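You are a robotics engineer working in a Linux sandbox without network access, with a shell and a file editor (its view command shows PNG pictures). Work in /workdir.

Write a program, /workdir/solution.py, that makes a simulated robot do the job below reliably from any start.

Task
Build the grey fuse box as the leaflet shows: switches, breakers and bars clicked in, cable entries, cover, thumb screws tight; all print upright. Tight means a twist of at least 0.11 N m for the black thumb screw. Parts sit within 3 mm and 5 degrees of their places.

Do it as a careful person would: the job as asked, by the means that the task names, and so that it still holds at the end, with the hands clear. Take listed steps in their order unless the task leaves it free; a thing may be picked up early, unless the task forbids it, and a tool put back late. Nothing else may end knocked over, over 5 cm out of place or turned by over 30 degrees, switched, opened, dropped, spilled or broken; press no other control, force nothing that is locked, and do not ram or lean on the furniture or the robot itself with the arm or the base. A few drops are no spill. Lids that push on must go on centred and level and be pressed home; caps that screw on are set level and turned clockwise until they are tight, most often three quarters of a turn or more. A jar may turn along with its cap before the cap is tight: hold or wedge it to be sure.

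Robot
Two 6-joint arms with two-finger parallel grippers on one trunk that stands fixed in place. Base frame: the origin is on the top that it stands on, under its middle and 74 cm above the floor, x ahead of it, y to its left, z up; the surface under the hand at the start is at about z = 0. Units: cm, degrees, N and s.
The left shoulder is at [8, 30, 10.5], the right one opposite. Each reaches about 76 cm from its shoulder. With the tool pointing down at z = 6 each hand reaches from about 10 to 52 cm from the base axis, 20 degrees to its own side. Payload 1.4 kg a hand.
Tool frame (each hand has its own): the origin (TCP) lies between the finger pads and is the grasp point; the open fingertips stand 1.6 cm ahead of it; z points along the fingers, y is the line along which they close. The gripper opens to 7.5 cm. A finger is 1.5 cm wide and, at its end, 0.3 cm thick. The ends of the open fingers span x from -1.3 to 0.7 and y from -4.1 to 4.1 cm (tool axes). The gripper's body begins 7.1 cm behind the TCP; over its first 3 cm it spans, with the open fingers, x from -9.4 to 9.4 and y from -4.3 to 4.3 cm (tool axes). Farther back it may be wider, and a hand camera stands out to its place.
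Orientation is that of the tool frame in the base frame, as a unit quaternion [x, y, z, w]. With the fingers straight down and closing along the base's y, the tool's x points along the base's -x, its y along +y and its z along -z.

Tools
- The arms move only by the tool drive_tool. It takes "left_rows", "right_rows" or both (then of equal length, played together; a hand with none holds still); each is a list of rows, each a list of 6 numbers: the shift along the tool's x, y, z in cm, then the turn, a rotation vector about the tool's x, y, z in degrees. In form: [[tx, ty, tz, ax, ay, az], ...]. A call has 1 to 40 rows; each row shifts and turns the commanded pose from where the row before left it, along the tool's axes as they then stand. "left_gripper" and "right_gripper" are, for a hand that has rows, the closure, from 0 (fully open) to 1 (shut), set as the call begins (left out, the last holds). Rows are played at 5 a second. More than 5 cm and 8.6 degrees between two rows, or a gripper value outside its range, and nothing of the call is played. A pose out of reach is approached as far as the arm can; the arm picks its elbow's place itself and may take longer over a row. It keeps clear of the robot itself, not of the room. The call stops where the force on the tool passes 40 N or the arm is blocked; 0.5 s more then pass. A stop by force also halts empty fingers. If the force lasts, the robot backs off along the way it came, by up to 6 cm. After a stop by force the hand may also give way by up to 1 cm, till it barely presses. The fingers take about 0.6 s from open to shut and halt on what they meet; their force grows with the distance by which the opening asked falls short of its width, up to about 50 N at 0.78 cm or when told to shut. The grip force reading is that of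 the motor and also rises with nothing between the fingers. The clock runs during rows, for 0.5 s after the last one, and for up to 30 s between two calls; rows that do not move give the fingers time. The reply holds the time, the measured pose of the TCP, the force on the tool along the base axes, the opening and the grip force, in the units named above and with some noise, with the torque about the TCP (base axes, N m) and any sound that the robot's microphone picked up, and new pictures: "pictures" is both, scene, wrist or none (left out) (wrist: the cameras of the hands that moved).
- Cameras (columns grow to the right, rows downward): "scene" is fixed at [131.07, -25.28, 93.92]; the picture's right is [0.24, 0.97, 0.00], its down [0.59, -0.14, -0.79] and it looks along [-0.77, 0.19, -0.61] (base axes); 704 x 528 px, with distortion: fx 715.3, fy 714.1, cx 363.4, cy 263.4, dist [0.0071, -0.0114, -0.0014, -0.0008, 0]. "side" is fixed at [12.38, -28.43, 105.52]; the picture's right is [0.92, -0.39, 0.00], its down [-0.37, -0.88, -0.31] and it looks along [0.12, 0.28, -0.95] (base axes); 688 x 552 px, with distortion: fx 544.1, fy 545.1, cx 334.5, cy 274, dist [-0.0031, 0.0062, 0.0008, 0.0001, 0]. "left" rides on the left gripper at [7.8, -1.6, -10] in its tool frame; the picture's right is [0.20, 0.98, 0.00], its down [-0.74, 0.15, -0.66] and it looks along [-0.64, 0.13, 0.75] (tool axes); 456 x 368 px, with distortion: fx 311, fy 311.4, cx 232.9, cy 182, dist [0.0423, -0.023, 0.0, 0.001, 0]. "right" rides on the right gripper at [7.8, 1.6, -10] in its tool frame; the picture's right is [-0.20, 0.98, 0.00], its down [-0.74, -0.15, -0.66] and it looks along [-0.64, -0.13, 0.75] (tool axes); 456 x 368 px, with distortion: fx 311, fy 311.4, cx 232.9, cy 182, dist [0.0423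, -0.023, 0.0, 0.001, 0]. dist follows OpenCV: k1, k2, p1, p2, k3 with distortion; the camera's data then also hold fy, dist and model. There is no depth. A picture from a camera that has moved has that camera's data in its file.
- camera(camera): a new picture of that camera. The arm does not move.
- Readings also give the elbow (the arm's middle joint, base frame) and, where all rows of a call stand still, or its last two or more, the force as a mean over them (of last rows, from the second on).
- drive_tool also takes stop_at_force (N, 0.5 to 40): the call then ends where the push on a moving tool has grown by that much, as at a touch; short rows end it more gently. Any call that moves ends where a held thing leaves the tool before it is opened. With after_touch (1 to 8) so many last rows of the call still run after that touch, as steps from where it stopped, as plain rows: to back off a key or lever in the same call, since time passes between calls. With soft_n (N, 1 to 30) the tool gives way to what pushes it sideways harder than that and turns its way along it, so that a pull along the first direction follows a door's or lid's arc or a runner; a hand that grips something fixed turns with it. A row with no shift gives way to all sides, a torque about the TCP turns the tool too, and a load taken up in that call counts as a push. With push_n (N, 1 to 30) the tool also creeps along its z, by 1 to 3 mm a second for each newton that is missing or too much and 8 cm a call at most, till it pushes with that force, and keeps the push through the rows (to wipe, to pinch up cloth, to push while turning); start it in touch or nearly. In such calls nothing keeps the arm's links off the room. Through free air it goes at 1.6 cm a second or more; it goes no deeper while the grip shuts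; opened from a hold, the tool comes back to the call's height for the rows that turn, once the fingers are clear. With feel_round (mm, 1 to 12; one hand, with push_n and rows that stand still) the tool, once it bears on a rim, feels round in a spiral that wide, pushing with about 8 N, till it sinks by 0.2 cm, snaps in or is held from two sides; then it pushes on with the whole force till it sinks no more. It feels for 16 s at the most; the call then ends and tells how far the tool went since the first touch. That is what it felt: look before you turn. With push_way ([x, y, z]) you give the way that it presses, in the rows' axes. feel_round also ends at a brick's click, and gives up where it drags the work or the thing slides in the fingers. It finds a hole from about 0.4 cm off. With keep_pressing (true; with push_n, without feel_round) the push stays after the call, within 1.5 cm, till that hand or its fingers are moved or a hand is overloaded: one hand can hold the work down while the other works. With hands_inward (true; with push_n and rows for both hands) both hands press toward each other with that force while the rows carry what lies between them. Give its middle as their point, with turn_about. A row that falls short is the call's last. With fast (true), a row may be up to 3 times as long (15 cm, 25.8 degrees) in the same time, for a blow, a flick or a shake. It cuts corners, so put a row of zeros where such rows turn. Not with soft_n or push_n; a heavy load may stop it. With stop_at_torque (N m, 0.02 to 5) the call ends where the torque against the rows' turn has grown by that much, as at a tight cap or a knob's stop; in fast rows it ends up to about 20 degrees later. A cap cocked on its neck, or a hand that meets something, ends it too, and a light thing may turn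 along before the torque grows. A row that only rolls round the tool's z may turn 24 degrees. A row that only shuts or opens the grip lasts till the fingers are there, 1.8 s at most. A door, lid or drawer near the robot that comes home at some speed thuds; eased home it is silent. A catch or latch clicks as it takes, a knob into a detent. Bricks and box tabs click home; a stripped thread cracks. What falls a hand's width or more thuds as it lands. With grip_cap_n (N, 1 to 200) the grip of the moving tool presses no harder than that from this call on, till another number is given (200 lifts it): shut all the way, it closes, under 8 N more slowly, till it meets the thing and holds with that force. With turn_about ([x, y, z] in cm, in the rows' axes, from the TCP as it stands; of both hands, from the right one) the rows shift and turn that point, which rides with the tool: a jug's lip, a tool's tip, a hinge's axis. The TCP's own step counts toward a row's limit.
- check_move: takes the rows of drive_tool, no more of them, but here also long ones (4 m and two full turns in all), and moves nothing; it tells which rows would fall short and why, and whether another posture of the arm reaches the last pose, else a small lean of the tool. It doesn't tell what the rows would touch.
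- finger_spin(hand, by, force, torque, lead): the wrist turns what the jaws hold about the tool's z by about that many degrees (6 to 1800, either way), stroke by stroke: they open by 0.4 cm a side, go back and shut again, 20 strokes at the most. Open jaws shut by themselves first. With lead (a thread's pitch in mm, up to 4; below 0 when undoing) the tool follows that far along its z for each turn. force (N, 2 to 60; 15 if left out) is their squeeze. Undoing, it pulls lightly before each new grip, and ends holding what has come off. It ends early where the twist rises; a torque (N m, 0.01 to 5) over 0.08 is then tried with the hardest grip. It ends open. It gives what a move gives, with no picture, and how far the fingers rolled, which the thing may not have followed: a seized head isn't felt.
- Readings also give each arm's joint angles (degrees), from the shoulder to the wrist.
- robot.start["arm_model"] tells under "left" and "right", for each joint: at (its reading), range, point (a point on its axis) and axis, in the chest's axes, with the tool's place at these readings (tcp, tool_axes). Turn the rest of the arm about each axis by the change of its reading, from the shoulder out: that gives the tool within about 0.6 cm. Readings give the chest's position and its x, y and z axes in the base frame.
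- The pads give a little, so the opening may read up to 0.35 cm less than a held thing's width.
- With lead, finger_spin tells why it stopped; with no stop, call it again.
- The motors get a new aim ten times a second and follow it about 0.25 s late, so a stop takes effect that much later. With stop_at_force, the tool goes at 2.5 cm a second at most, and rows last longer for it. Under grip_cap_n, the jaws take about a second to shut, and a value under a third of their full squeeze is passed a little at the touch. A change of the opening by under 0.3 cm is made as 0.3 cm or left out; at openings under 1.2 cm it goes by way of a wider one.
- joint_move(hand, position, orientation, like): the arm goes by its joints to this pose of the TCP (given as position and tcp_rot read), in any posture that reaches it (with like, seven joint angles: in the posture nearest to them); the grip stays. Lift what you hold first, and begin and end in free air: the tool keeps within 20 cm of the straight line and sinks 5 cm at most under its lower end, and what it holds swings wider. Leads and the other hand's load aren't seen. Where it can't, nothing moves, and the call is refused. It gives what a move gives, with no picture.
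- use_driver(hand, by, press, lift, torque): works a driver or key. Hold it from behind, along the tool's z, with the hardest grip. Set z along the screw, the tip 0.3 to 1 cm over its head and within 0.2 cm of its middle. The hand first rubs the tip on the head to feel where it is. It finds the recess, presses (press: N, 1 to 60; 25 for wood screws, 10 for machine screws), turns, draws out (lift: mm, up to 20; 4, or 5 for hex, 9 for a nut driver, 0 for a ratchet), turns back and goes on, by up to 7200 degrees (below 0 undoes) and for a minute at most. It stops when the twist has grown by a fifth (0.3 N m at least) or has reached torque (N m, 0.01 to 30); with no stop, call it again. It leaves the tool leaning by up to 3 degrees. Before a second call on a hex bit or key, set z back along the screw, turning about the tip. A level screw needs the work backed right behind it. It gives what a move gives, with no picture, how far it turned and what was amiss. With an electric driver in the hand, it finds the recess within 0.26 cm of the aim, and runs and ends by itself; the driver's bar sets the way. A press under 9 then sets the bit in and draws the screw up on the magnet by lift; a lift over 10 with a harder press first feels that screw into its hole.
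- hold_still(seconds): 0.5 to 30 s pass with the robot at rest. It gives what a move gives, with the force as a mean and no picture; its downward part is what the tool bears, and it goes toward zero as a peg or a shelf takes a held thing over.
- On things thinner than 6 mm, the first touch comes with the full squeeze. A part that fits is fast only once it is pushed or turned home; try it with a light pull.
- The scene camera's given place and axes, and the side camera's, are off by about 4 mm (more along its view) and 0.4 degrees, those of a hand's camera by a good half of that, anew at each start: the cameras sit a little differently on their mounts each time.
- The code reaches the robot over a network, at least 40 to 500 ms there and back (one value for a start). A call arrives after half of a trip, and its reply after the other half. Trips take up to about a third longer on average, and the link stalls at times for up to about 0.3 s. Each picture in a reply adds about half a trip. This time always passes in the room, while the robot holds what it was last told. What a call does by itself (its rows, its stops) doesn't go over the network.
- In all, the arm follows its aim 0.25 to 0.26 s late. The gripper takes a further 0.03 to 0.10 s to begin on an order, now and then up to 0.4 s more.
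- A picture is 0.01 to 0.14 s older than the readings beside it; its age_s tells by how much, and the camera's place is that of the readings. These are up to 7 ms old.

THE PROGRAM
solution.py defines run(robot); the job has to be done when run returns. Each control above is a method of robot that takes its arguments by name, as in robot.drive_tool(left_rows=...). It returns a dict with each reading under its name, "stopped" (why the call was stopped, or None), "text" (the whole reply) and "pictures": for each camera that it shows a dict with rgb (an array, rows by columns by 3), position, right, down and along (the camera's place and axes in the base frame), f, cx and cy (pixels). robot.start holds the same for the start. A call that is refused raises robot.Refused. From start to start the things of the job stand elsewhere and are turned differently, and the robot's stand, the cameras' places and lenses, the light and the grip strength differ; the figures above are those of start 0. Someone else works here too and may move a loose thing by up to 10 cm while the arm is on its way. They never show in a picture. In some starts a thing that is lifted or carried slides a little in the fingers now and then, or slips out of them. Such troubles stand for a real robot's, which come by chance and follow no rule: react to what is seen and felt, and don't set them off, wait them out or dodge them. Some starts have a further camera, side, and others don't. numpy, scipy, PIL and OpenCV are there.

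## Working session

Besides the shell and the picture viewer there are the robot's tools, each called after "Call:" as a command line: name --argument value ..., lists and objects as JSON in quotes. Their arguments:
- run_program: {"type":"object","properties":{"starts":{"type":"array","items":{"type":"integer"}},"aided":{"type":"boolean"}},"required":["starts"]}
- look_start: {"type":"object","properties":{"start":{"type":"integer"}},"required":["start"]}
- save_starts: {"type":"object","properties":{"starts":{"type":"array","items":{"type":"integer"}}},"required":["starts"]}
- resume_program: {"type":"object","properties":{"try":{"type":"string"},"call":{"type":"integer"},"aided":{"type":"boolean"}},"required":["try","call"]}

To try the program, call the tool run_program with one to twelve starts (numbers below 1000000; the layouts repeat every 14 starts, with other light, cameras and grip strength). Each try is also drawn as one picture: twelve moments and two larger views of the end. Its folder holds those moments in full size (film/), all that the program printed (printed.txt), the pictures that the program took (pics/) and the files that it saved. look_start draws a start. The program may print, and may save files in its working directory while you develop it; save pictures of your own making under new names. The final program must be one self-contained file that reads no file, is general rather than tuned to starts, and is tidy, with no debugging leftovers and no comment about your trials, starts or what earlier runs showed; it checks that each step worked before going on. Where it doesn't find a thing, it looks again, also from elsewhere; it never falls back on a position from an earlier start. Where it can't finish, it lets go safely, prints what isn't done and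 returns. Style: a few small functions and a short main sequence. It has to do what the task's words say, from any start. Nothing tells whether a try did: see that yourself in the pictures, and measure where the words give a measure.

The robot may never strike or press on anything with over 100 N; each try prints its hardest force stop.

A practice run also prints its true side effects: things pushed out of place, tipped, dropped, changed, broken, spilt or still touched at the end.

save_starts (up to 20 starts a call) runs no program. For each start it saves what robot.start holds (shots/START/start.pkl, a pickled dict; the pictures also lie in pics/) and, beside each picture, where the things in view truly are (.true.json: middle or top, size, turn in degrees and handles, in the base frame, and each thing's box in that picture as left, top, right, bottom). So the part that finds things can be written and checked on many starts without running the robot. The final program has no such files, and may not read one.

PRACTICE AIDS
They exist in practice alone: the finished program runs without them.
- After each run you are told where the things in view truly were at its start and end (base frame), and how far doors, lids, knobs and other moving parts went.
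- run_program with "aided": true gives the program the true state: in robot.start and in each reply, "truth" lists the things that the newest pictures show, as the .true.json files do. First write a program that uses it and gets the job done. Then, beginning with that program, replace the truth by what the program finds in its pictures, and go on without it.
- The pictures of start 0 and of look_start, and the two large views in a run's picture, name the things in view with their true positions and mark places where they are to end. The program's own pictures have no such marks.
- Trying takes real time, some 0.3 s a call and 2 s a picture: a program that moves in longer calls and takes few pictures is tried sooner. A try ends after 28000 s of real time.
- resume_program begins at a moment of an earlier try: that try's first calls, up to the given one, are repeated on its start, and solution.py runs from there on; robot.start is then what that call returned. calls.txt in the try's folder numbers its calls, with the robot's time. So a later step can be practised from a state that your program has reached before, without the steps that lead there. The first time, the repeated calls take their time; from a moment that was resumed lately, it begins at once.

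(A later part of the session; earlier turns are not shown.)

```bash
cd /workdir; cat src/a_geo.py src/b_shape.py src/c_view.py
```

```text
"""Builds the kitchen fuse box with two arms and their hand cameras.

Units are cm, degrees and N; poses are 4x4 matrices. Every part is a small solid model that is
fitted to the edges in the hand pictures. Sightings of the box calibrate the arms as they work.
"""
import contextlib
import enum
import functools
import itertools
from types import SimpleNamespace

import cv2
import numpy as np
from scipy.linalg import block_diag
from scipy.optimize import least_squares
from scipy.sparse import coo_matrix, csgraph
from scipy.spatial import ConvexHull
from scipy.spatial.transform import Rotation


class Trouble(Exception):
    """A step did not work."""


# ---------------------------------------------------------------- poses and arm geometry

X, Y, Z = np.eye(3)
SHOULDER = {"left": np.array([6, 30, 10.5]), "right": np.array([6, -30, 10.5])}
UPPER_ARM, FOREARM, WRIST, ELBOW_BEND = 26.41, 25.22, 7.46, 13.82
WRIST_TO_TCP = np.array([4.39, 0, 16.6])
JOINT_MIN = np.array([-148, -88, 2, -88, -88, -118])
JOINT_MAX = np.array([148, 118, 175, 88, 88, 118])
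STIFFNESS = np.radians([8000, 8000, 8000, 1000, 1000, 1000])  # N cm per degree
OPENING = 7.5


def turn(axis, angle=1):
    """Rotation matrices for one angle or an array of angles about an axis."""
    vector = np.multiply.outer(angle, np.asarray(axis, float))
    return Rotation.from_rotvec(vector.reshape(-1, 3), degrees=True).as_matrix().reshape(vector.shape + (3,))


def angles(rotation):
    return Rotation.from_matrix(rotation).as_rotvec(degrees=True)


def pose(rotation=np.eye(3), place=(0, 0, 0)):
    out = np.zeros(np.broadcast_shapes(np.shape(rotation)[:-2], np.shape(place)[:-1]) + (4, 4))
    out[..., :3, :3], out[..., :3, 3], out[..., 3, 3] = rotation, place, 1
    return out


def shift(x=0, y=0, z=0):
    return pose(place=(x, y, z))


inv = np.linalg.inv
norm = functools.partial(np.linalg.norm, axis=-1)


def carry(frame, points):
    """Points given in a frame (or in each of many frames), seen from outside it."""
    moved = np.atleast_2d(points) @ np.swapaxes(frame[..., :3, :3], -1, -2) + frame[..., None, :3, 3]
    return moved if np.ndim(points) > 1 else moved[..., 0, :]


def twist(frame):
    return np.concatenate([frame[..., :3, 3], angles(frame[..., :3, :3])], -1)


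def unit(angle):
    """Direction in the arm's plane, so many degrees outward from straight up."""
    angle = np.radians(angle)
    return np.stack([np.sin(angle), 0 * angle, np.cos(angle)], -1)


def links(shoulder, q):
    """Elbow point, wrist frame and tool frame for joint angles q."""
    base = pose(turn(Z, q[..., 0]), shoulder)
    pitch = q[..., 1:4].sum(-1)
    elbow = 2 * X + UPPER_ARM * unit(q[..., 1])
    centre = elbow + FOREARM * unit(q[..., 1] + q[..., 2] - ELBOW_BEND) + WRIST * unit(pitch)
    wrist = base @ pose(turn(Y, pitch), centre)
    tool = wrist @ pose(turn(X, q[..., 4]) @ turn(Z, q[..., 5])) @ pose(place=WRIST_TO_TCP)
    return (base @ pose(place=elbow))[..., :3, 3], wrist, tool


def forward(shoulder, q):
    return links(shoulder, q)[2]


def joints(shoulder, tool):
    """Joint angles for tool poses; a pose out of reach gets an elbow angle outside its range."""
    axes = tool[..., :3, :3]
    x, y, z = np.moveaxis(tool[..., :3, 3] - axes @ WRIST_TO_TCP - shoulder, -1, 0)
    heading = np.arctan2(y, x)
    cos, sin = np.cos(heading)[..., None], np.sin(heading)[..., None]
    out, across = cos * axes[..., 0, :] + sin * axes[..., 1, :], cos * axes[..., 1, :] - sin * axes[..., 0, :]
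    pitch = np.arctan2(out[..., 2], axes[..., 2, 2]) % (2 * np.pi)
    reach, rise = np.hypot(x, y) - 2 - WRIST * np.sin(pitch), z - WRIST * np.cos(pitch)
    bend = np.arccos(np.clip((reach ** 2 + rise ** 2 - UPPER_ARM ** 2 - FOREARM ** 2) / (2 * UPPER_ARM * FOREARM), -1, 1))
    lean = np.arctan2(reach, rise) - np.arctan2(FOREARM * np.sin(bend), UPPER_ARM + FOREARM * np.cos(bend))
    elbow = np.where(bend > 0.1, bend + np.radians(ELBOW_BEND), -1)
    return np.degrees(np.stack([heading, lean, elbow, pitch - lean - elbow, -np.arcsin(across[..., 2].clip(-1, 1)),
                                np.arctan2(across[..., 0], across[..., 1])], -1))


def slack(q):
    """Degrees left to the nearest joint limit."""
    return np.minimum(q - JOINT_MIN, JOINT_MAX - q).min(-1)


# ---------------------------------------------------------------- solid models

def block(x0, x1, y0, y1, z0, z1):
    return np.array(list(itertools.product((x0, x1), (y0, y1), (z0, z1))), float)


def slab(half_x, half_y, z0, z1, x=0, y=0):
    return block(x - half_x, x + half_x, y - half_y, y + half_y, z0, z1)


def drum(radius, z0, z1, x=0, y=0, sides=12):
    ring = carry(pose(turn(Z, np.arange(sides) * 360 / sides)), radius * X * 2 / (1 + np.cos(np.pi / sides)))
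    return np.r_[ring + (x, y, z0), ring + (x, y, z1)]


def prism(axis, start, end, profile):
    return np.array([np.insert(corner, axis, at) for at in (start, end) for corner in np.array(profile, float)])


class Shape:
    """Convex solids with a colour each: their face planes, and points along their edges."""

    def __init__(self, solids, spacing=0.3):
        self.solids = solids
        planes, self.first, colours, self.edges = [], [], [], []
        for number, (corners, colour) in enumerate(solids):
            hull = ConvexHull(corners)
            same = np.abs(hull.equations[:, None] - hull.equations).max(2) < 1e-5
            kept, face = np.unique(same.argmax(1), return_inverse=True)
            face += len(planes)
            self.first.append(len(planes))
            planes += list(hull.equations[kept])
            colours += [colour] * len(kept)
            for (one, corner), other in np.ndenumerate(hull.neighbors):
                if face[one] < face[other]:
                    a, b = np.delete(hull.simplices[one], corner)
                    count = max(1, round(norm(corners[a] - corners[b]) / spacing))
                    self.edges += [(number, a, b, (k + 0.5) / count, face[one], face[other]) for k in range(count)]
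        self.planes, self.colours = np.array(planes), np.array(colours, float)
        self.faces = np.array([edge[4:] for edge in self.edges])
        self.points, self.tangents = self.edge_points(solids)
        self.corners = np.concatenate([corners for corners, _ in solids])
        self.centre = (self.corners.min(0) + self.corners.max(0)) / 2
        self.radius = norm(self.corners - self.centre).max()

    def edge_points(self, solids):
        a, b = (np.array([solids[edge[0]][0][edge[end]] for edge in self.edges]) for end in (1, 2))
        return a + (b - a) * [[edge[3]] for edge in self.edges], (b - a) / norm(b - a)[:, None]

    def distance(self, points):
        """How far points lie outside the shape (a lower bound; negative inside)."""
        heights = points @ self.planes[:, :3].T + self.planes[:, 3]
        return np.maximum.reduceat(heights, self.first, axis=-1).min(-1)


def cast(items, origins, rays):
    """First hits of rays on (shape, pose) items: distance, normal, colour and item number."""
    depth, owner = np.full(len(rays), np.inf), np.full(len(rays), -1)
    normal, colour = np.zeros((2, len(rays), 3))
    for number, (shape, place) in enumerate(items):
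        near = np.flatnonzero(norm(np.cross(carry(place, shape.centre) - origins, rays)) < shape.radius * norm(rays))
        if not len(near):
            continue
        normals = (place[:3, :3] @ shape.planes[:, :3].T).astype(np.float32)
        start = origins if origins.ndim == 1 else origins[near]
        slope = rays[near].astype(np.float32) @ normals + np.float32(1e-9)
        cross = ((place[:3, 3] - start) @ normals - shape.planes[:, 3]).astype(np.float32) / slope
        enter = np.where(slope < 0, cross, -np.inf)
        inside = np.maximum.reduceat(enter, shape.first, axis=1)
        outside = np.minimum.reduceat(np.where(slope > 0, cross, np.inf), shape.first, axis=1)
        hit = np.where((inside <= outside) & (inside > 0), inside, np.inf).min(1)
        closer = hit < depth[near]
        face, near = (enter[closer] == hit[closer, None]).argmax(1), near[closer]
        depth[near], normal[near], colour[near], owner[near] = hit[closer], normals.T[face], shape.colours[face], number
    return depth, normal, colour, owner


# ---------------------------------------------------------------- fitting models to pictures

WOOD, BRASS, ZINC = (175, 140, 95), (210, 150, 40), (145, 145, 140)
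Hue = enum.IntEnum("Hue", "WOOD PALE DARK BLUE GREEN YELLOW RED")
OPPONENT = np.array([[0.33, 0.34, 0.33], [1, 0, -1], [-0.7, 1.4, -0.7]], np.float32)


def tones(rgb):
    """Brightness, red against blue and green against both, on a log scale."""
    return np.log(np.asarray(rgb, np.float32) + 25) @ OPPONENT.T


def hues(tone):
    """Names tones by the nearest of the kit's colours; brightness counts from that of the wood."""
    light, warm, green = np.moveaxis(tone, -1, 0)
    rules = (warm < -np.maximum(0.2, green), (green < -0.15) & (warm > 0.3),
             warm > np.where(green > 0.25, 0.3, 0.62), green > 0.35, warm > 0.17, light < -0.15)
    return np.select(rules, (Hue.BLUE, Hue.RED, Hue.YELLOW, Hue.GREEN, Hue.WOOD, Hue.DARK), Hue.PALE)


def hue_of(colour):
    return hues(tones(colour) - (tones(WOOD)[0], 0, 0))


def likeness(slope, step):
    """How strongly a change of tone speaks for an edge; where the expected step is large, its sign counts."""
    return np.where(np.abs(step) > (0.3, 0.25, 0.25), slope * np.sign(step), 0.6 * np.abs(slope)).sum(-1)


def painted(outlines, size):
    mask = np.zeros(size[::-1], np.uint8)
    for spots in outlines:
        cv2.fillConvexPoly(mask, cv2.convexHull(np.int32(4 * spots)), 1, shift=2)
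    return mask


class View:
    """An undistorted picture of a hand camera, with the state of the arm that took it."""

    def __init__(self, picture, arm):
        self.focal, self.middle = np.array([picture["f"], picture["fy"]]), np.array([picture["cx"], picture["cy"]])
        lens = np.r_[np.c_[np.diag(self.focal), self.middle], [Z]]
        self.size = np.array(picture["rgb"].shape[1::-1])
        sources = cv2.initUndistortRectifyMap(lens, np.array(picture["dist"], float), None, lens, self.size.tolist(), cv2.CV_32FC1)
        rgb = cv2.remap(np.float32(picture["rgb"]), *sources, cv2.INTER_LINEAR, borderMode=cv2.BORDER_REPLICATE)
        self.rgb = cv2.GaussianBlur(rgb, (0, 0), 0.5)
        self.arm, self.reading, self.width = arm, arm.reading, arm.width
        self.aim()
        self.fingers = self.silhouette([self.hand])

    def aim(self):
        """Places the camera by the arm's present calibration."""
        self.tool = forward(self.arm.shoulder, self.reading + self.arm.offsets)
        self.camera = self.tool @ self.arm.mount
        self.eye, self.hand = self.camera[:3, 3], (hand_shape(self.width, 0.12), self.tool)

    def pixels(self, points):
        local = (points - self.eye) @ self.camera[:3, :3]
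        return local[..., :2] / np.maximum(local[..., 2:], 0.1) * self.focal + self.middle

    def rays(self, pixels):
        flat = (pixels - self.middle) / self.focal
        return np.concatenate([flat, np.ones_like(flat[..., :1])], -1) @ self.camera[:3, :3].T

    def depth(self, points):
        return (points - self.eye) @ self.camera[:3, 2]

    def at_height(self, pixels, height):
        rays = self.rays(pixels)
        return self.eye + rays * ((height - self.eye[2]) / np.minimum(rays[..., 2:], -0.01))

    def inside(self, pixels, border=4):
        return ((pixels > border) & (pixels < self.size - 1 - border)).all(-1)

    def shows(self, item):
        """The share of an item that is in the picture and clear of the fingers."""
        spots = self.pixels(carry(item[1], item[0].points))
        x, y = spots[self.inside(spots)].astype(int).T
        return (self.fingers[y, x] == 0).sum() / len(spots)

    def silhouette(self, items, hue=None):
        solids = [carry(place, corners) for shape, place in items for corners, colour in shape.solids if hue is None or hue_of(colour) == hue]
        return painted(map(self.pixels, solids), self.size)

    def render(self, items, pixels):
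        return cast(items, self.eye, self.rays(pixels))

    def tone(self):
        """Tones with the colour cast taken out by the grey fingers, and brightness against that of the wood."""
        tone = tones(cv2.GaussianBlur(self.rgb, (0, 0), 0.8))
        tone -= np.median(tone[cv2.erode(self.fingers, np.ones((21, 21))) > 0], 0)
        wood = (self.fingers == 0) & (tone[..., 1] > 0.2) & (tone[..., 1] < 0.5)
        tone[..., 0] -= np.median(tone[wood, 0]) if wood.mean() > 0.03 else 0.6
        return tone

    def hue(self):
        return hues(self.tone).astype(np.uint8)

    def hue_votes(self, item, others):
        """For each hue: how many pixels of an item do have it, and how many should. Shiny metal has no vote."""
        shape, place = item
        corners = np.clip(self.pixels(carry(place, shape.corners)), 3, self.size - 4)
        grid = np.stack(np.meshgrid(*np.linspace(corners.min(0), corners.max(0), 36).T), -1).reshape(-1, 2).round()
        _, normal, colour, owner = self.render([item, self.hand] + others, grid)
        own = (owner == 0) & (colour != BRASS).any(1) & (colour != ZINC).any(1)
        (x, y), hue, upward = grid[own].astype(int).T, hue_of(colour[own]), normal[own, 2] > 0.7
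        seen, light = self.hue[y, x], self.tone[y, x, 0]
        shaded = (hue != Hue.DARK) & ~upward & (light < -0.15) & (seen <= Hue.DARK)
        shining = (hue == Hue.DARK) & (seen == Hue.PALE) & (light < 0.1) | (hue == Hue.YELLOW) & (light > 0.45)
        return np.array([np.bincount(hue, weights, 8) for weights in ((seen == hue) | shaded | shining, None)])

    def outline(self, item, others):
        """The edge points of an item that should show, with their normals and steps in tone."""
        shape, place = item
        points = carry(place, shape.points)
        at = self.pixels(points)
        facing = shape.planes @ np.r_[carry(inv(place), self.eye), 1] > 0
        index = np.flatnonzero(facing[shape.faces].any(1) & self.inside(at))
        points, at = points[index], at[index]
        away = self.depth(points)
        along = self.pixels(points + 0.01 * shape.tangents[index] @ place[:3, :3].T) - at
        across = along[:, ::-1] * (-1, 1) / (norm(along)[:, None] + 1e-9)
        sides = self.render([item] + others, np.r_[at - 0.3 * across, at + 0.3 * across])
        depth, normal, colour, owner = (value.reshape(2, len(at), *value.shape[1:]) for value in sides)
        lit = colour * np.interp(normal[..., 2:], (-1, 0, 1), (0.45, 0.55, 1))
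        tone = tones(np.where(owner[..., None] < 0, WOOD, lit))
        behind = np.clip(depth - away, -9, 9)
        shown = (np.abs(behind) < 0.25).any(0) & (behind > -0.4).all(0) & (norm(along) * away > 0.002 * self.focal[0])
        real = (np.abs(tone[1] - tone[0]).max(1) > 0.12) | ((normal[0] * normal[1]).sum(1) < 0.8) | (behind.max(0) > 0.5)
        keep = shown & real
        return index[keep], at[keep], across[keep], (tone[1] - tone[0])[keep]

    def find_edges(self, item, others, reach):
        """Edge points of an item, their normals, where along these the picture's edges lie, the trust in each, and how clear it should be."""
        index, at, across, step = self.outline(item, others)
        if not len(index):
            return item[0].points[index], across, *np.zeros((3, 0))
        offsets = np.arange(-reach - 1.5, reach + 1.51, 0.5)
        line = at[:, None] + offsets[:, None] * across[:, None]
        rgb = sum(cv2.remap(self.rgb, (line + k * (across[:, None, ::-1] * (1, -1))).astype(np.float32), None,
                            cv2.INTER_LINEAR, borderMode=cv2.BORDER_REPLICATE) for k in (-1.2, 0, 1.2)) / 3
        slope = (rgb[:, 6:] - rgb[:, :-6]) / (rgb.mean(1, keepdims=True) + 25) @ OPPONENT.T
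        strength = likeness(slope, step[:, None])
        before, here, after, offsets = strength[:, :-2], strength[:, 1:-1], strength[:, 2:], offsets[4:-4]
        merit = ((here >= before) & (here > after) & (here > 0)) * here / (np.abs(here) + 0.15) * np.exp(-0.5 * (offsets / reach) ** 2)
        best = np.arange(len(at)), merit.argmax(1)
        fine = (before[best] - after[best]) / np.minimum(before[best] - 2 * here[best] + after[best], -1e-6)
        found = (at * across).sum(1) + offsets[best[1]] + 0.25 * fine.clip(-1, 1)
        trust = (merit[best] > 0) * np.clip((here[best] - 0.04) / 0.2, 0, 1)
        return item[0].points[index], across, found, trust, np.clip(np.abs(step).max(1) / 0.6, 0.5, 1) ** 2

    def likeliest(self, item, others, reach, swing=0):
        """A few level shifts and turns of an item, within a reach and a swing, that lay its edges well on the picture's."""
        index, _, across, step = (value[::len(value) // 200 + 1] for value in self.outline(item, others + [self.hand]))
        grain = 2.5 * norm(self.eye - item[1][:3, 3]) / self.focal[0]
        steps, places, scores = np.arange(-reach, reach, grain), [], []
        for yaw, x in itertools.product(range(-swing, swing + 1, 2), steps if len(index) else ()):
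            row = pose(turn(Z, yaw) @ item[1][:3, :3], item[1][:3, 3] + x * X + np.outer(steps, Y))
            spots = self.pixels(carry(row, item[0].points[index]))
            before, after = (cv2.remap(self.tone, np.float32(spots + k * across), None, cv2.INTER_LINEAR, borderMode=cv2.BORDER_REPLICATE) for k in (-2, 2))
            places.append(row), scores.append(np.clip(likeness(after - before, step), 0, 0.3).mean(1))
        best = []
        for place in np.reshape(places, (-1, 4, 4))[np.argsort(-np.ravel(scores))[:200]]:
            if all(norm((place - other)[:3, 3]) > 3 * grain for other in best):
                best.append(place)
        return best[:4]

    def leverage(self, points, across, pivot):
        """Pixels that edge points move across their edges per cm of shift and per degree of turn."""
        local = (points - self.eye) @ self.camera[:3, :3]
        pull = np.c_[across, -(across * local[:, :2]).sum(1) / local[:, 2]] * self.focal[0] / local[:, 2:]
        pull = pull @ self.camera[:3, :3].T
        return np.c_[pull, np.radians(np.cross(points - pivot, pull))]


def fit(views, item, others, spread, reaches=(8, 5, 3, 2), axes=np.eye(3), prior=None):
    """Fits an item's pose to the edges in some views; gives its pose in each, and the share of edges confirmed.

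    spread holds the prior's three shifts and three turns along the given axes. Since the arms are not exact,
    the item may lie a little elsewhere in all views but the last."""
    shape, place = item
    prior = place if prior is None else prior
    scale = np.kron(np.eye(2), axes.T) / np.array(spread)[:, None]
    stiffness = 4 * block_diag(scale.T @ scale, np.eye(3 * len(views) - 3) / 0.25 ** 2)
    slips = np.zeros((len(views), 3))
    for reach in reaches:
        edges = [view.find_edges((shape, pose(place=slip) @ place), others + [view.hand] * (view.hand[0] is not shape), reach)
                 for view, slip in zip(views, slips)]
        trust, clear = np.concatenate([edge[3:] for edge in edges], 1)
        if len(trust) < 12:
            return pose(place=slips) @ place, 0.0
        for _ in range(3):
            pivot, rows, miss = carry(place, shape.centre), [], []
            for view, slip, own, (points, across, found, *_) in zip(views, slips, np.eye(len(views)), edges):
                points = carry(place, points) + slip
                lever = view.leverage(points, across, pivot)
                rows.append(np.c_[lever, np.kron(own[:-1], lever[:, :3])])
                miss.append(found - (view.pixels(points) * across).sum(1))
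            rows, miss = np.concatenate(rows), np.concatenate(miss)
            weighted = rows.T * (trust / (1 + (miss / (0.25 * reach)) ** 2) ** 2)
            back = np.r_[carry(prior, shape.centre) - pivot, angles(prior[:3, :3] @ place[:3, :3].T), -slips[:-1].ravel()]
            move = np.linalg.solve(weighted @ rows + stiffness, weighted @ miss + stiffness @ back)
            place = pose(turn(move[3:6]), pivot + move[:3]) @ pose(place=-pivot) @ place
            slips[:-1] += move[6:].reshape(-1, 3)
    return pose(place=slips) @ place, float(np.average(trust * (np.abs(miss) < 1.2), weights=clear))


def hue_agreement(views, shape, places, others):
    """The mean over an item's hues of the share that does show; small patches count almost like large ones."""
    good, total = sum(view.hue_votes((shape, place), others) for view, place in zip(views, places))
    return float(np.average(good / (total + 1e-9), weights=np.minimum(total, 0.1 * total.sum()) + 1e-9))
```

```bash
cd /workdir; cat src/g_bench.py src/h_plan.py
```

```text
# ---------------------------------------------------------------- what lies on the bench

ARM_ERRORS = np.repeat((0.6, 3, 0.25), 3)
NUDGES = pose(place=0.5 * np.r_[[0 * Z], np.eye(3), -np.eye(3)])


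class Part:
    def __init__(self, kind, colour, place, score=0.0):
        self.kind, self.colour, self.pose, self.score, self.failures = kind, colour, place, score, 0

    @property
    def item(self):
        return self.kind.shapes[self.colour], self.pose

    @property
    def centre(self):
        return carry(self.pose, self.kind.shape.centre)

    def level(self):
        """Stands the part flat on the board."""
        self.pose = pose(turn(Z, angles(self.pose[:3, :3])[2]), (*self.pose[:2, 3], BOARD_TOP))

    def drop(self, relief):
        """Lets the part come down on what lies under it."""
        self.pose = shift(z=-max(relief.gap(carry(self.pose, self.kind.shape.points)), -0.8)) @ self.pose


def overlap(item, other):
    """The share of an item's core that lies inside another item."""
    core = (item[0].points[::5] + item[0].centre) / 2
    return (other[0].distance(carry(inv(other[1]) @ item[1], core)) < 0).mean()


def identify(views, kind, place, others, spread=(1.5, 1.5, 0.35, 6, 6, 10)):
    """Fits a part from a first guess, and picks the colour and the way round that suit the pictures best."""
    first = np.clip((0.1 * kind.shape.radius + 0.4 * len(views) - 0.2) * views[-1].focal[0] / views[-1].depth(place[:3, 3]), 5, 16).round()
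    places, edges = fit(views, (kind.shape, place), others, spread, (first, 0.5 * first + 2, 4, 3, 2))
    choices = [Part(kind, next(iter(kind.shapes)), places[-1])]
    for flip in kind.flips * (edges > 0.3):
        agreement, colour = max((hue_agreement(views, shape, places @ flip, others), colour) for colour, shape in kind.shapes.items())
        fitted, edges = fit(views, (kind.shapes[colour], places[-1] @ flip), others, spread, (6, 4, 2))
        choices.append(Part(kind, colour, fitted[-1], edges * agreement))
    return max(choices, key=lambda part: part.score)


def patches(evidence, size, least):
    """Pixels amid the patches of about this radius, the densest first."""
    density = cv2.blur(cv2.blur(np.float32(evidence > 0), (int(size) + 1,) * 2), (int(size / 2) + 1,) * 2)
    while density.max() > least:
        pixel = np.array(cv2.minMaxLoc(density)[3])
        cv2.circle(density, pixel, int(1.3 * size), 0, -1)
        yield pixel


def silhouette_matches(view, evidence, pixel, solids, places):
    """How well the solids cover a patch and no more in each of many poses, with the best shift in pixels for each."""
    outlines = [view.pixels(carry(places, corners)) - pixel for corners in solids]
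    zoom = 14 / max(np.abs(spots).max() for spots in outlines)
    window = cv2.warpAffine(evidence, np.c_[3 * zoom * np.eye(2), 76 - 3 * zoom * pixel], (153, 153))
    windows = np.lib.stride_tricks.sliding_window_view(cv2.resize(window, (51, 51), interpolation=cv2.INTER_AREA), (33, 33))
    kernels = []
    for index in range(len(places)):
        mask = painted([49 + 3 * zoom * spots[index] for spots in outlines], (99, 99)).astype(np.float32)
        ring = cv2.dilate(mask, np.ones((11, 11))) - mask
        kernels.append(cv2.resize(6 * mask / mask.sum() - 3 * ring / ring.sum(), (33, 33), interpolation=cv2.INTER_AREA))
    scores = np.reshape(kernels, (len(places), -1)) @ windows.reshape(19 * 19, -1).T
    return scores.max(1), (np.transpose(divmod(scores.argmax(1), 19))[:, ::-1] - 9) / zoom


def guesses(view, kind, hue, known, ground, on_top=False):
    """For each patch of one hue beside the known items, or also on top of them: how well a part of this kind would explain it, and its likeliest poses."""
    solids = next(found for shape in kind.shapes.values() if (found := [c for c, colour in shape.solids if hue_of(colour) == hue]))
    mark = (np.concatenate(solids).min(0) + np.concatenate(solids).max(0)) / 2
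    radius = norm(np.concatenate(solids) - mark).max()
    explained = view.fingers | view.silhouette(known, hue if on_top and hue != Hue.PALE else None)
    evidence = np.float32(np.where(view.hue == hue, 1, -1) * (1 - cv2.dilate(explained, np.ones((5, 5)))))
    attitudes = (turn(Z, np.arange(0, 360, 10 if radius < 9 else 5))[:, None] @ kind.signs[hue]).reshape(-1, 3, 3)
    above = -carry(pose(attitudes), kind.shape.corners - mark)[..., 2].min(1, keepdims=True)

    def placed(pixels):
        spots = view.at_height(pixels, above + BOARD_TOP)
        return pose(attitudes, view.at_height(pixels, above + ground(spots)[:, None])) @ pose(place=-mark)

    least_density, least_match = (0.04, -0.15) if hue > Hue.DARK else (0.12, 0.3)
    for pixel in patches(evidence, radius * view.focal[0] / max(view.eye[2] - 4, 8), least_density):
        spot = view.at_height(pixel, 3)
        if (np.abs(spot[:2] - (31, 2)) < (28, 45)).all() and norm(spot - view.eye) < 42:
            scores, shifts = silhouette_matches(view, evidence, pixel, solids, placed(pixel))
            if scores.max() > least_match:
                pixel = pixel + shifts[scores.argmax()]
                scores, shifts = silhouette_matches(view, evidence, pixel, solids, placed(pixel))
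                places, order = placed(pixel + shifts), np.argsort(-scores)
                best = list(order[np.sort(np.unique(order % len(kind.signs[hue]), return_index=True)[1])])
                for index in order[:110 if kind is SCREW else 40]:
                    if len(best) < 4 + len(kind.signs[hue]) and all(norm(angles(attitudes[other].T @ attitudes[index] @ kind.twins[:, :3, :3])).min() > 25 for other in best):
                        best.append(index)
                yield SimpleNamespace(match=scores.max(), view=view, kind=kind, places=places[best], spot=carry(places[best[0]], kind.shape.centre))


def box_guesses(view):
    """Poses of the box that would explain a blue and a green patch as its two sockets."""
    def middles(mask):
        outlines, _ = cv2.findContours(cv2.dilate(np.uint8(mask), np.ones((3, 3))), cv2.RETR_EXTERNAL, cv2.CHAIN_APPROX_SIMPLE)
        frames = [cv2.minAreaRect(np.float32(view.at_height(spots[:, 0], 2)[:, :2])) for spots in outlines]
        return [np.r_[middle, BOARD_TOP] for middle, size, _ in frames if 4 < max(size) < 10]

    for blue, green in itertools.product(middles(view.tone[..., 1] < -0.15), middles((view.tone[..., 2] > 0.22) & (view.tone[..., 1] < 0.4))):
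        if abs(norm(green - blue) - (SOCKETS[GREEN] - SOCKETS[BLUE])) < 2:
            yaw = np.degrees(np.arctan2(*(green - blue)[1::-1]))
            yield pose(turn(Z, yaw), (blue + green) / 2) @ shift(-np.mean(list(SOCKETS.values())), -6.7)


def solve_offsets(arms, sightings):
    """Sets the joint offsets that make the sightings of the box agree best; gives the box's pose."""
    seen = {arm: [(view.reading, inv(view.tool) @ place) for view, place in sightings if view.arm is arm] for arm in arms}
    if not all(seen.values()):
        raise Trouble("the fuse box is not in sight")

    def misses(x):
        out = []
        for arm, errors in zip(arms, x[3:].reshape(-1, 9)):
            arm.adjust(errors)
            readings, places = map(np.array, zip(*seen[arm]))
            error = twist(inv(box(x)) @ forward(arm.shoulder, readings + arm.offsets) @ places)
            out += [(error / np.repeat((0.12, 0.25), 3)).ravel(), errors / ARM_ERRORS]
        return np.concatenate(out)

    def box(x):
        return pose(turn(Z, x[2]), (x[0], x[1], BOARD_TOP))

    best = max(sightings, key=lambda pair: pair[0].shows((BOX.shape, pair[1])))[1]
    x = least_squares(misses, np.r_[best[:2, 3], angles(best[:3, :3])[2], np.zeros(18)], loss="soft_l1").x
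    misses(x)
    if np.abs(x[3:].reshape(-1, 9) / ARM_ERRORS).max() > 5:
        raise Trouble("the sightings of the fuse box disagree")
    return box(x)


def calibrate(arms, views):
    """Finds the box and calibrates the arms on all the views that show it."""
    def sightings(starts, spread):
        fits = [(view, identify([view], BOX, place, [], spread)) for view, place in starts if view.shows((BOX.shape, place)) > 0.3]
        return [(view, part.pose) for view, part in fits if part.score > 0.42]

    starts = [(view, place) for view in views for place in box_guesses(view)]
    for spread in ((3, 3, 3, 6, 6, 6), (1, 1, 1, 2, 2, 2)):
        box = solve_offsets(arms, sightings(starts, spread))
        for view in views:
            view.aim()
        starts = [(view, box) for view in views]
    return box


def far_wall(views, box):
    """Heights for what stands behind the board, such as the leaflet: it is wherever no bare wood was seen."""
    spots = np.dstack([np.moveaxis(np.indices(Relief.SIZE), 0, -1) * Relief.CELL + Relief.CORNER, np.zeros(Relief.SIZE)])
    free = (carry(inv(box), spots)[..., 1] < 14) | (np.abs(spots[..., 1]) > 38)
    for view in views:
        wood = cv2.erode(np.uint8((view.hue == Hue.WOOD) & (view.fingers == 0)), np.ones((7, 7)))
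        free |= cv2.remap(wood, np.float32(view.pixels(spots)), None, cv2.INTER_NEAREST) > 0
    wall = cv2.morphologyEx(np.uint8(~free), cv2.MORPH_OPEN, cv2.getStructuringElement(cv2.MORPH_ELLIPSE, (45, 45)))
    return np.minimum(4 * Relief.CELL * cv2.distanceTransform(wall, cv2.DIST_L2, 3), 27)


class Bench:
    """The box with what is mounted in it, and the loose parts as they were last seen."""

    def __init__(self, box, views):
        self.box, self.parts, self.mounted = Part(BOX, GREY, box), [], []
        self.ground = Relief([(BOARD, box)])
        self.surroundings = np.maximum(self.ground.height, far_wall(views, box))

    def relief(self, without=None):
        return Relief(self.items(without), self.surroundings)

    def items(self, without=None):
        return [(STAND, pose())] + [part.item for part in [self.box] + self.parts if part is not without]

    def missing(self, kind):
        return kind.count - sum(part.kind is kind for part in self.parts + self.mounted)

    def join(self, part, seat):
        """Makes a part one with the box."""
        self.parts.remove(part)
        self.mounted.append(part)
        solids = self.box.kind.shape.solids + [(carry(seat, corners), colour) for corners, colour in part.item[0].solids]
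        self.box.kind = Kind(BOX.name, 1, {GREY: solids}, spacing=0.5)

    def has_room(self, kind, place):
        """Whether a part of this kind is missing, and would not lie inside another here."""
        return self.missing(kind) > 0 and not any(overlap((kind.shape, place), item) > 0.1 for item in self.items())

    def hover(self, part, relief):
        """How far a part would float above whatever can bear it; negative if it would sink into the ground."""
        points = carry(part.pose, part.kind.shape.points)
        inner = points + (part.centre - points) * (0.15, 0.15, 0)
        sunk, borne = ((inner[:, 2] - below.under(inner)).min() for below in (self.ground, relief))
        return sunk if sunk < 0 else max(0, min(self.ground.gap(points), borne))

    def judge(self, views, kind, places, without=None, **options):
        """Parts fitted from some guesses, the likeliest first; one that would hover in the air is less likely."""
        others, relief = self.items(without), self.relief(without)
        found = [identify(views, kind, place, others, **options) for place in places]
        for part in found:
            part.score *= np.exp(-max(0, abs(self.hover(part, relief) + 0.4) - 0.7) ** 2 / 0.7)
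        return sorted(found, key=lambda part: -part.score)

    def confirm(self, views, view, kind, places):
        """The best of some guesses at a part, judged in the view they come from and in the best other one."""
        tries = self.judge([view], kind, places)
        best, good = tries[0], [part.pose for part in tries if part.score > max(0.3, 0.7 * tries[0].score)]
        best.score *= 0.75 * min(1, view.shows(best.item) + 0.2)
        witness = max((other for other in views if other is not view), default=None, key=lambda other: other.shows(best.item) - norm(other.eye - best.centre) / 60)
        if witness and witness.shows(best.item) + view.shows(best.item) > 1.2:
            best = max([best] + self.judge([witness, view], kind, good), key=lambda part: part.score)
        return best

    def review(self, views, part):
        """The likeliest account of a part in close views: where it was, a little beside that, or lying in another way."""
        kind, spread = part.kind, (1, 1, 0.4, 6, 6, 10)
        best, = self.judge(views, kind, [part.pose], part, spread=spread)
        if best.score < 0.75:
            starts = list(NUDGES @ part.pose)
            for view, hue in itertools.product(views, kind.signs):
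                for lead in guesses(view, kind, hue, self.items(part), self.relief(part).under, True):
                    starts += list(lead.places) * int(norm(lead.spot - part.centre) < 2 + kind.shape.radius / 2)
            best = self.judge(views, kind, starts, part, spread=spread)[0]
        return best

    def gone(self, views):
        """The loose parts that should show plainly in the views, and do not."""
        def absent(view, part):
            votes = (view.hue_votes((part.item[0], place), self.items(part)).sum(1) for place in NUDGES @ part.pose)
            return all(good < 0.25 * total - 25 for good, total in votes)

        clear = {part: [view for view in views if view.shows(part.item) > 0.9 and norm(view.eye - part.centre) < 36] for part in self.parts}
        return [part for part in self.parts if clear[part] and all(absent(view, part) for view in clear[part])]

    def search(self, views, on_top=False):
        """Adds the missing parts that the views show: clear cases at once, doubtful ones at the end."""
        doubtful, ground = [], self.relief() if self.mounted else self.ground
        for hue, *kinds in SIGNS:
            leads = [lead for kind in kinds if self.missing(kind) for view in views for lead in guesses(view, kind, hue, self.items(), ground.under, on_top)]
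            leads.sort(key=lambda lead: 0.2 * (abs(lead.spot[1] - self.box.pose[1, 3]) > 38) + (lead.spot[2] > 12) - lead.match)
            for _ in range(20):
                leads = [lead for lead in leads if self.has_room(lead.kind, lead.places[0])]
                here = [lead for lead in leads if norm((lead.spot - leads[0].spot)[:2]) < 2.2]
                leads = [lead for lead in leads if norm((lead.spot - leads[0].spot)[:2]) >= 2.2]
                found = [part for kind in kinds for part in self.follow_up(views, [lead for lead in here if lead.kind is kind])]
                self.admit(found, 0.55)
                doubtful += found
        self.admit(doubtful, 0.3)

    def follow_up(self, views, leads):
        for least, lead in zip((-1, 0.15, 1), leads):
            part = self.confirm(views, lead.view, lead.kind, lead.places)
            DEBUG.append((lead.view, part, lead.match))
            yield part
            if not least < part.score < 0.55:
                break

    def admit(self, parts, least):
        for part in sorted(parts, key=lambda part: -part.score):
            if part.score > least and part not in self.parts and self.has_room(part.kind, part.pose):
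                self.parts.append(part)

DEBUG = []
SIGNS = ((Hue.PALE, COVER), (Hue.RED, SWITCH), (Hue.YELLOW, BREAKER), (Hue.BLUE, BREAKER), (Hue.DARK, SWITCH), (Hue.PALE, SWITCH, BREAKER),
         (Hue.GREEN, BARS[GREEN]), (Hue.BLUE, BARS[BLUE]), (Hue.DARK, ENTRY, SCREW))

# ---------------------------------------------------------------- planning grips

PAD = np.array([(x, 0, z) for z in np.arange(1.5, -0.6, -0.2) for x in np.arange(0.5, -1.3, -0.2) if x > z - 2.2])
BACK_OFF = 4.5


@functools.cache
def grips(kind):
    """The ways to pinch a part: tool poses in its frame, their widths, and how poor a hold each is."""
    found = []
    for axis, face in kind.faces:
        middle, size, flat = face.mean(0), np.ptp(face, axis=0), np.arange(3) != axis
        fingers = np.concatenate([skin(corners, 0.3) for corners, _ in hand_shape(size[axis] + 0.3).solids[1:]])
        fingers = fingers[fingers[:, 2] > -3]
        for spin, roll in itertools.product(range(0, 360, 10), (0, 180)):
            square = pose(np.roll(np.eye(3), axis - 1, 0) @ turn(Y, spin) @ turn(Z, roll), middle)
            for aside, back in itertools.product((-0.3, 0.1, 0.5), (0.2, 0.7, 1.2, 1.45)):
                frame = square @ shift(aside, 0, -back)
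                pad = (carry(frame, PAD) - middle)[:, flat]
                pad = pad[(np.abs(pad) < size[flat] / 2).all(1)]
                if len(pad) >= 12 and kind.shape.distance(carry(frame, fingers)).min() > 0.1:
                    found.append((frame, size[axis], 25 / len(pad) + 0.5 * norm(pad.mean(0))))
    return tuple(map(np.array, zip(*found)))


def resting(kind, attitudes, spots):
    """Poses in which a part stands on the ground with its middle over the spots."""
    corners = carry(pose(attitudes), kind.shape.corners - kind.shape.centre)
    return pose(attitudes, spots - corners[..., 2].min(-1)[..., None] * Z) @ pose(place=-kind.shape.centre)


def parks(bench, relief, kind):
    """Poses in which a part can be put down on level, free ground."""
    x, y = np.indices(Relief.SIZE) * Relief.CELL + Relief.CORNER[:, None, None]
    free = (relief.height < bench.ground.height + 0.1) & (x > 11) & (x < 52) & (np.abs(y - bench.box.pose[1, 3]) < 37)
    space = Relief.CELL * sum(cv2.distanceTransform(np.uint8(free & (np.abs(relief.height - level) < 0.1)), cv2.DIST_L2, 5) for level in (0, BOARD_TOP))
    attitudes = (turn(Z, np.arange(0, 360, 30 if len(kind.twins) != 2 else 20))[:, None] @ kind.rests).reshape(-1, 3, 3)
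    attitudes = attitudes[:len(attitudes) // 2] if len(kind.twins) == 2 else attitudes
    places, unused = [], np.minimum(space, kind.shape.radius + 2) - norm(np.dstack([x, y]) - np.random.uniform((20, -30), (45, 40))) / 50
    while unused.max() > 2:
        cell = np.unravel_index(unused.argmax(), Relief.SIZE)
        unused[norm(np.dstack([x - x[cell], y - y[cell]])) < 7] = 0
        poses = resting(kind, attitudes, np.array([x[cell], y[cell], relief.height[cell]]))
        cells = Relief.cells(carry(poses, kind.shape.points[::3]))
        places += list(poses[space[cells[..., 0], cells[..., 1]].min(1) > 1])
    return places


def holds(arm, relief, tools, widths, lift=Z, sight=(-6, 90)):
    """Which of some tool poses an arm could take, how awkward each is, and a first idea of the play it has."""
    steep, (least, most) = -tools[:, 2, :3] @ arm.mount[:3, 2], np.sin(np.radians(sight))
    chosen = np.flatnonzero((tools[:, 2, 2] < -0.4) & (np.abs(tools[:, 2, 1]) < 0.45) & (steep > least) & (steep <= most))
    tools = tools[chosen]
    q = joints(arm.shoulder, np.array([tools, tools @ shift(z=-1.5), pose(place=lift) @ tools]))
    spare = slack(q - arm.offsets).min(0) * ~folds_up(arm, q[0]) - 2
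    chosen, tools, spare = chosen[spare > 0], tools[spare > 0], spare[spare > 0]
    play = np.zeros(len(chosen))
    for width in np.unique(widths[chosen]):
        play[widths[chosen] == width] = relief.room(carry(tools[widths[chosen] == width], hand_cloud(arm.side, round(width + 0.5, 1), 9)))
    cost = 6 / (spare + 2) + 3 * (1 + tools[:, 2, 2]) + 3 * np.abs(tools[:, 2, 1]) + 1.5 * (1 - steep[chosen])
    return chosen[play > 0], cost[play > 0], np.minimum(play[play > 0], 0.4)


def finger_room(arm, relief, item, tool, width):
    """The play that the hand has on its way to a grip and in it, and the opening that gives the most."""
    q = np.array([posture(arm, tool @ shift(z=-back)) for back in (0, 2, BACK_OFF)])

    def play(opening):
        clouds = arm_cloud(arm, q, opening)
        return min(relief.room(clouds).min(), 2 * item[0].distance(carry(inv(item[1]), clouds[0])).min(), (opening - width) / 2)

    best, opening = max((play(opening), opening) for opening in np.minimum(width + np.array([0.5, 1.2, 2.2]), OPENING).round(1))
    best = min(best, relief.room(arm_cloud(arm, q[0], round(width - 0.2, 1))))
    return best if best > 0 and arm.may_take([q[2], q[0], posture(arm, tool @ shift(z=0.7))]) else 0, opening


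def plan(bench, arms, part, seats, failed, holder=None):
    """The cheapest chain of grips that takes a part to a seat, by way of places to put it down.

    Places and grips are the nodes of a graph, whose links are checked closely only once they lie on the best path.
    The first grip may be askew: the part then rights itself between the closing fingers.
    Tool poses like those that have failed are shunned, and so is seating a part by its far ends, between which it can roll unseen."""
    kind, relief = part.kind, bench.relief(part)
    frames, widths, poorness = grips(kind)
    starts = [(place, skew) for place in part.pose @ kind.twins for skew in range(-30, 31, 10) if not holder]
    if holder:
        frames, widths, poorness = np.r_[frames, [inv(part.pose) @ holder.tool]], np.r_[widths, holder.width + 0.2], np.r_[poorness, 1]
    places, links = [(seat, 0) for seat in seats] + starts + [(park, 0) for park in parks(bench, relief, kind)], []

    def tools(at, grip=slice(None)):
        return places[at][0] @ frames[grip] @ (pose(turn(X, places[at][1]), Z) @ shift(z=-1))

    for (at, (place, skew)), (side, arm) in itertools.product(enumerate(places), enumerate(arms)):
        chosen, cost, play = holds(arm, relief, tools(at), widths, *(place[:3, :3] @ kind.way_in, kind.sight) * (at < len(seats)))
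        for tool in failed:
            unlike = twist(inv(tool) @ tools(at, chosen)) / np.repeat((2, 25), 3) if len(chosen) else np.zeros((0, 6))
            cost += 4 * np.exp(-norm(unlike) ** 2)
        cost += 10 * (at < len(seats)) * (widths[chosen] > 6)
        links.append([at + 0 * chosen, len(places) + side * len(frames) + chosen, cost + poorness[chosen] + (skew / 8) ** 2, play])
    at, node, cost, play = map(np.concatenate, zip(*links))
    sources = [len(places) + (arms.index(holder) + 1) * len(frames) - 1] if holder else len(seats) + np.arange(len(starts))
    checked = {}
    while True:
        weights = 1 + (cost + 0.3 / (play + 1e-9)) * np.where(at < len(seats), 2, 1)
        graph = coo_matrix((weights, (at, node)), (len(places) + len(arms) * len(frames),) * 2)
        total, onward, _ = csgraph.dijkstra(graph, False, range(len(seats)), True, limit=1e3, min_only=True)
        path = [min(sources, key=total.__getitem__)]
        if total[path[0]] == np.inf:
            raise Trouble(f"no way to take the {kind.name} to its place")
        while path[-1] >= len(seats):
            path.append(onward[path[-1]])
        chain = [np.flatnonzero((at == min(ends)) & (node == max(ends)))[0] for ends in zip(path, path[1:])]
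        if checked.keys() >= set(chain):
            DEBUG.append((len(places), len(at), len(checked), total[path[0]]))
            DEBUG.append([checked[link] for link in chain])
            return checked[chain[0]]
        for link in set(chain) - checked.keys():
            side, grip = divmod(node[link] - len(places), len(frames))
            hold = checked[link] = SimpleNamespace(arm=arms[side], place=places[at[link]][0], tool=tools(at[link], grip), grip=frames[grip],
                                                   width=widths[grip], seat=at[link] < len(seats), skew=places[at[link]][1])
            play[link], hold.opening = finger_room(hold.arm, relief, (kind.shape, hold.place), hold.tool, hold.width)
            hold.play = play[link]
```

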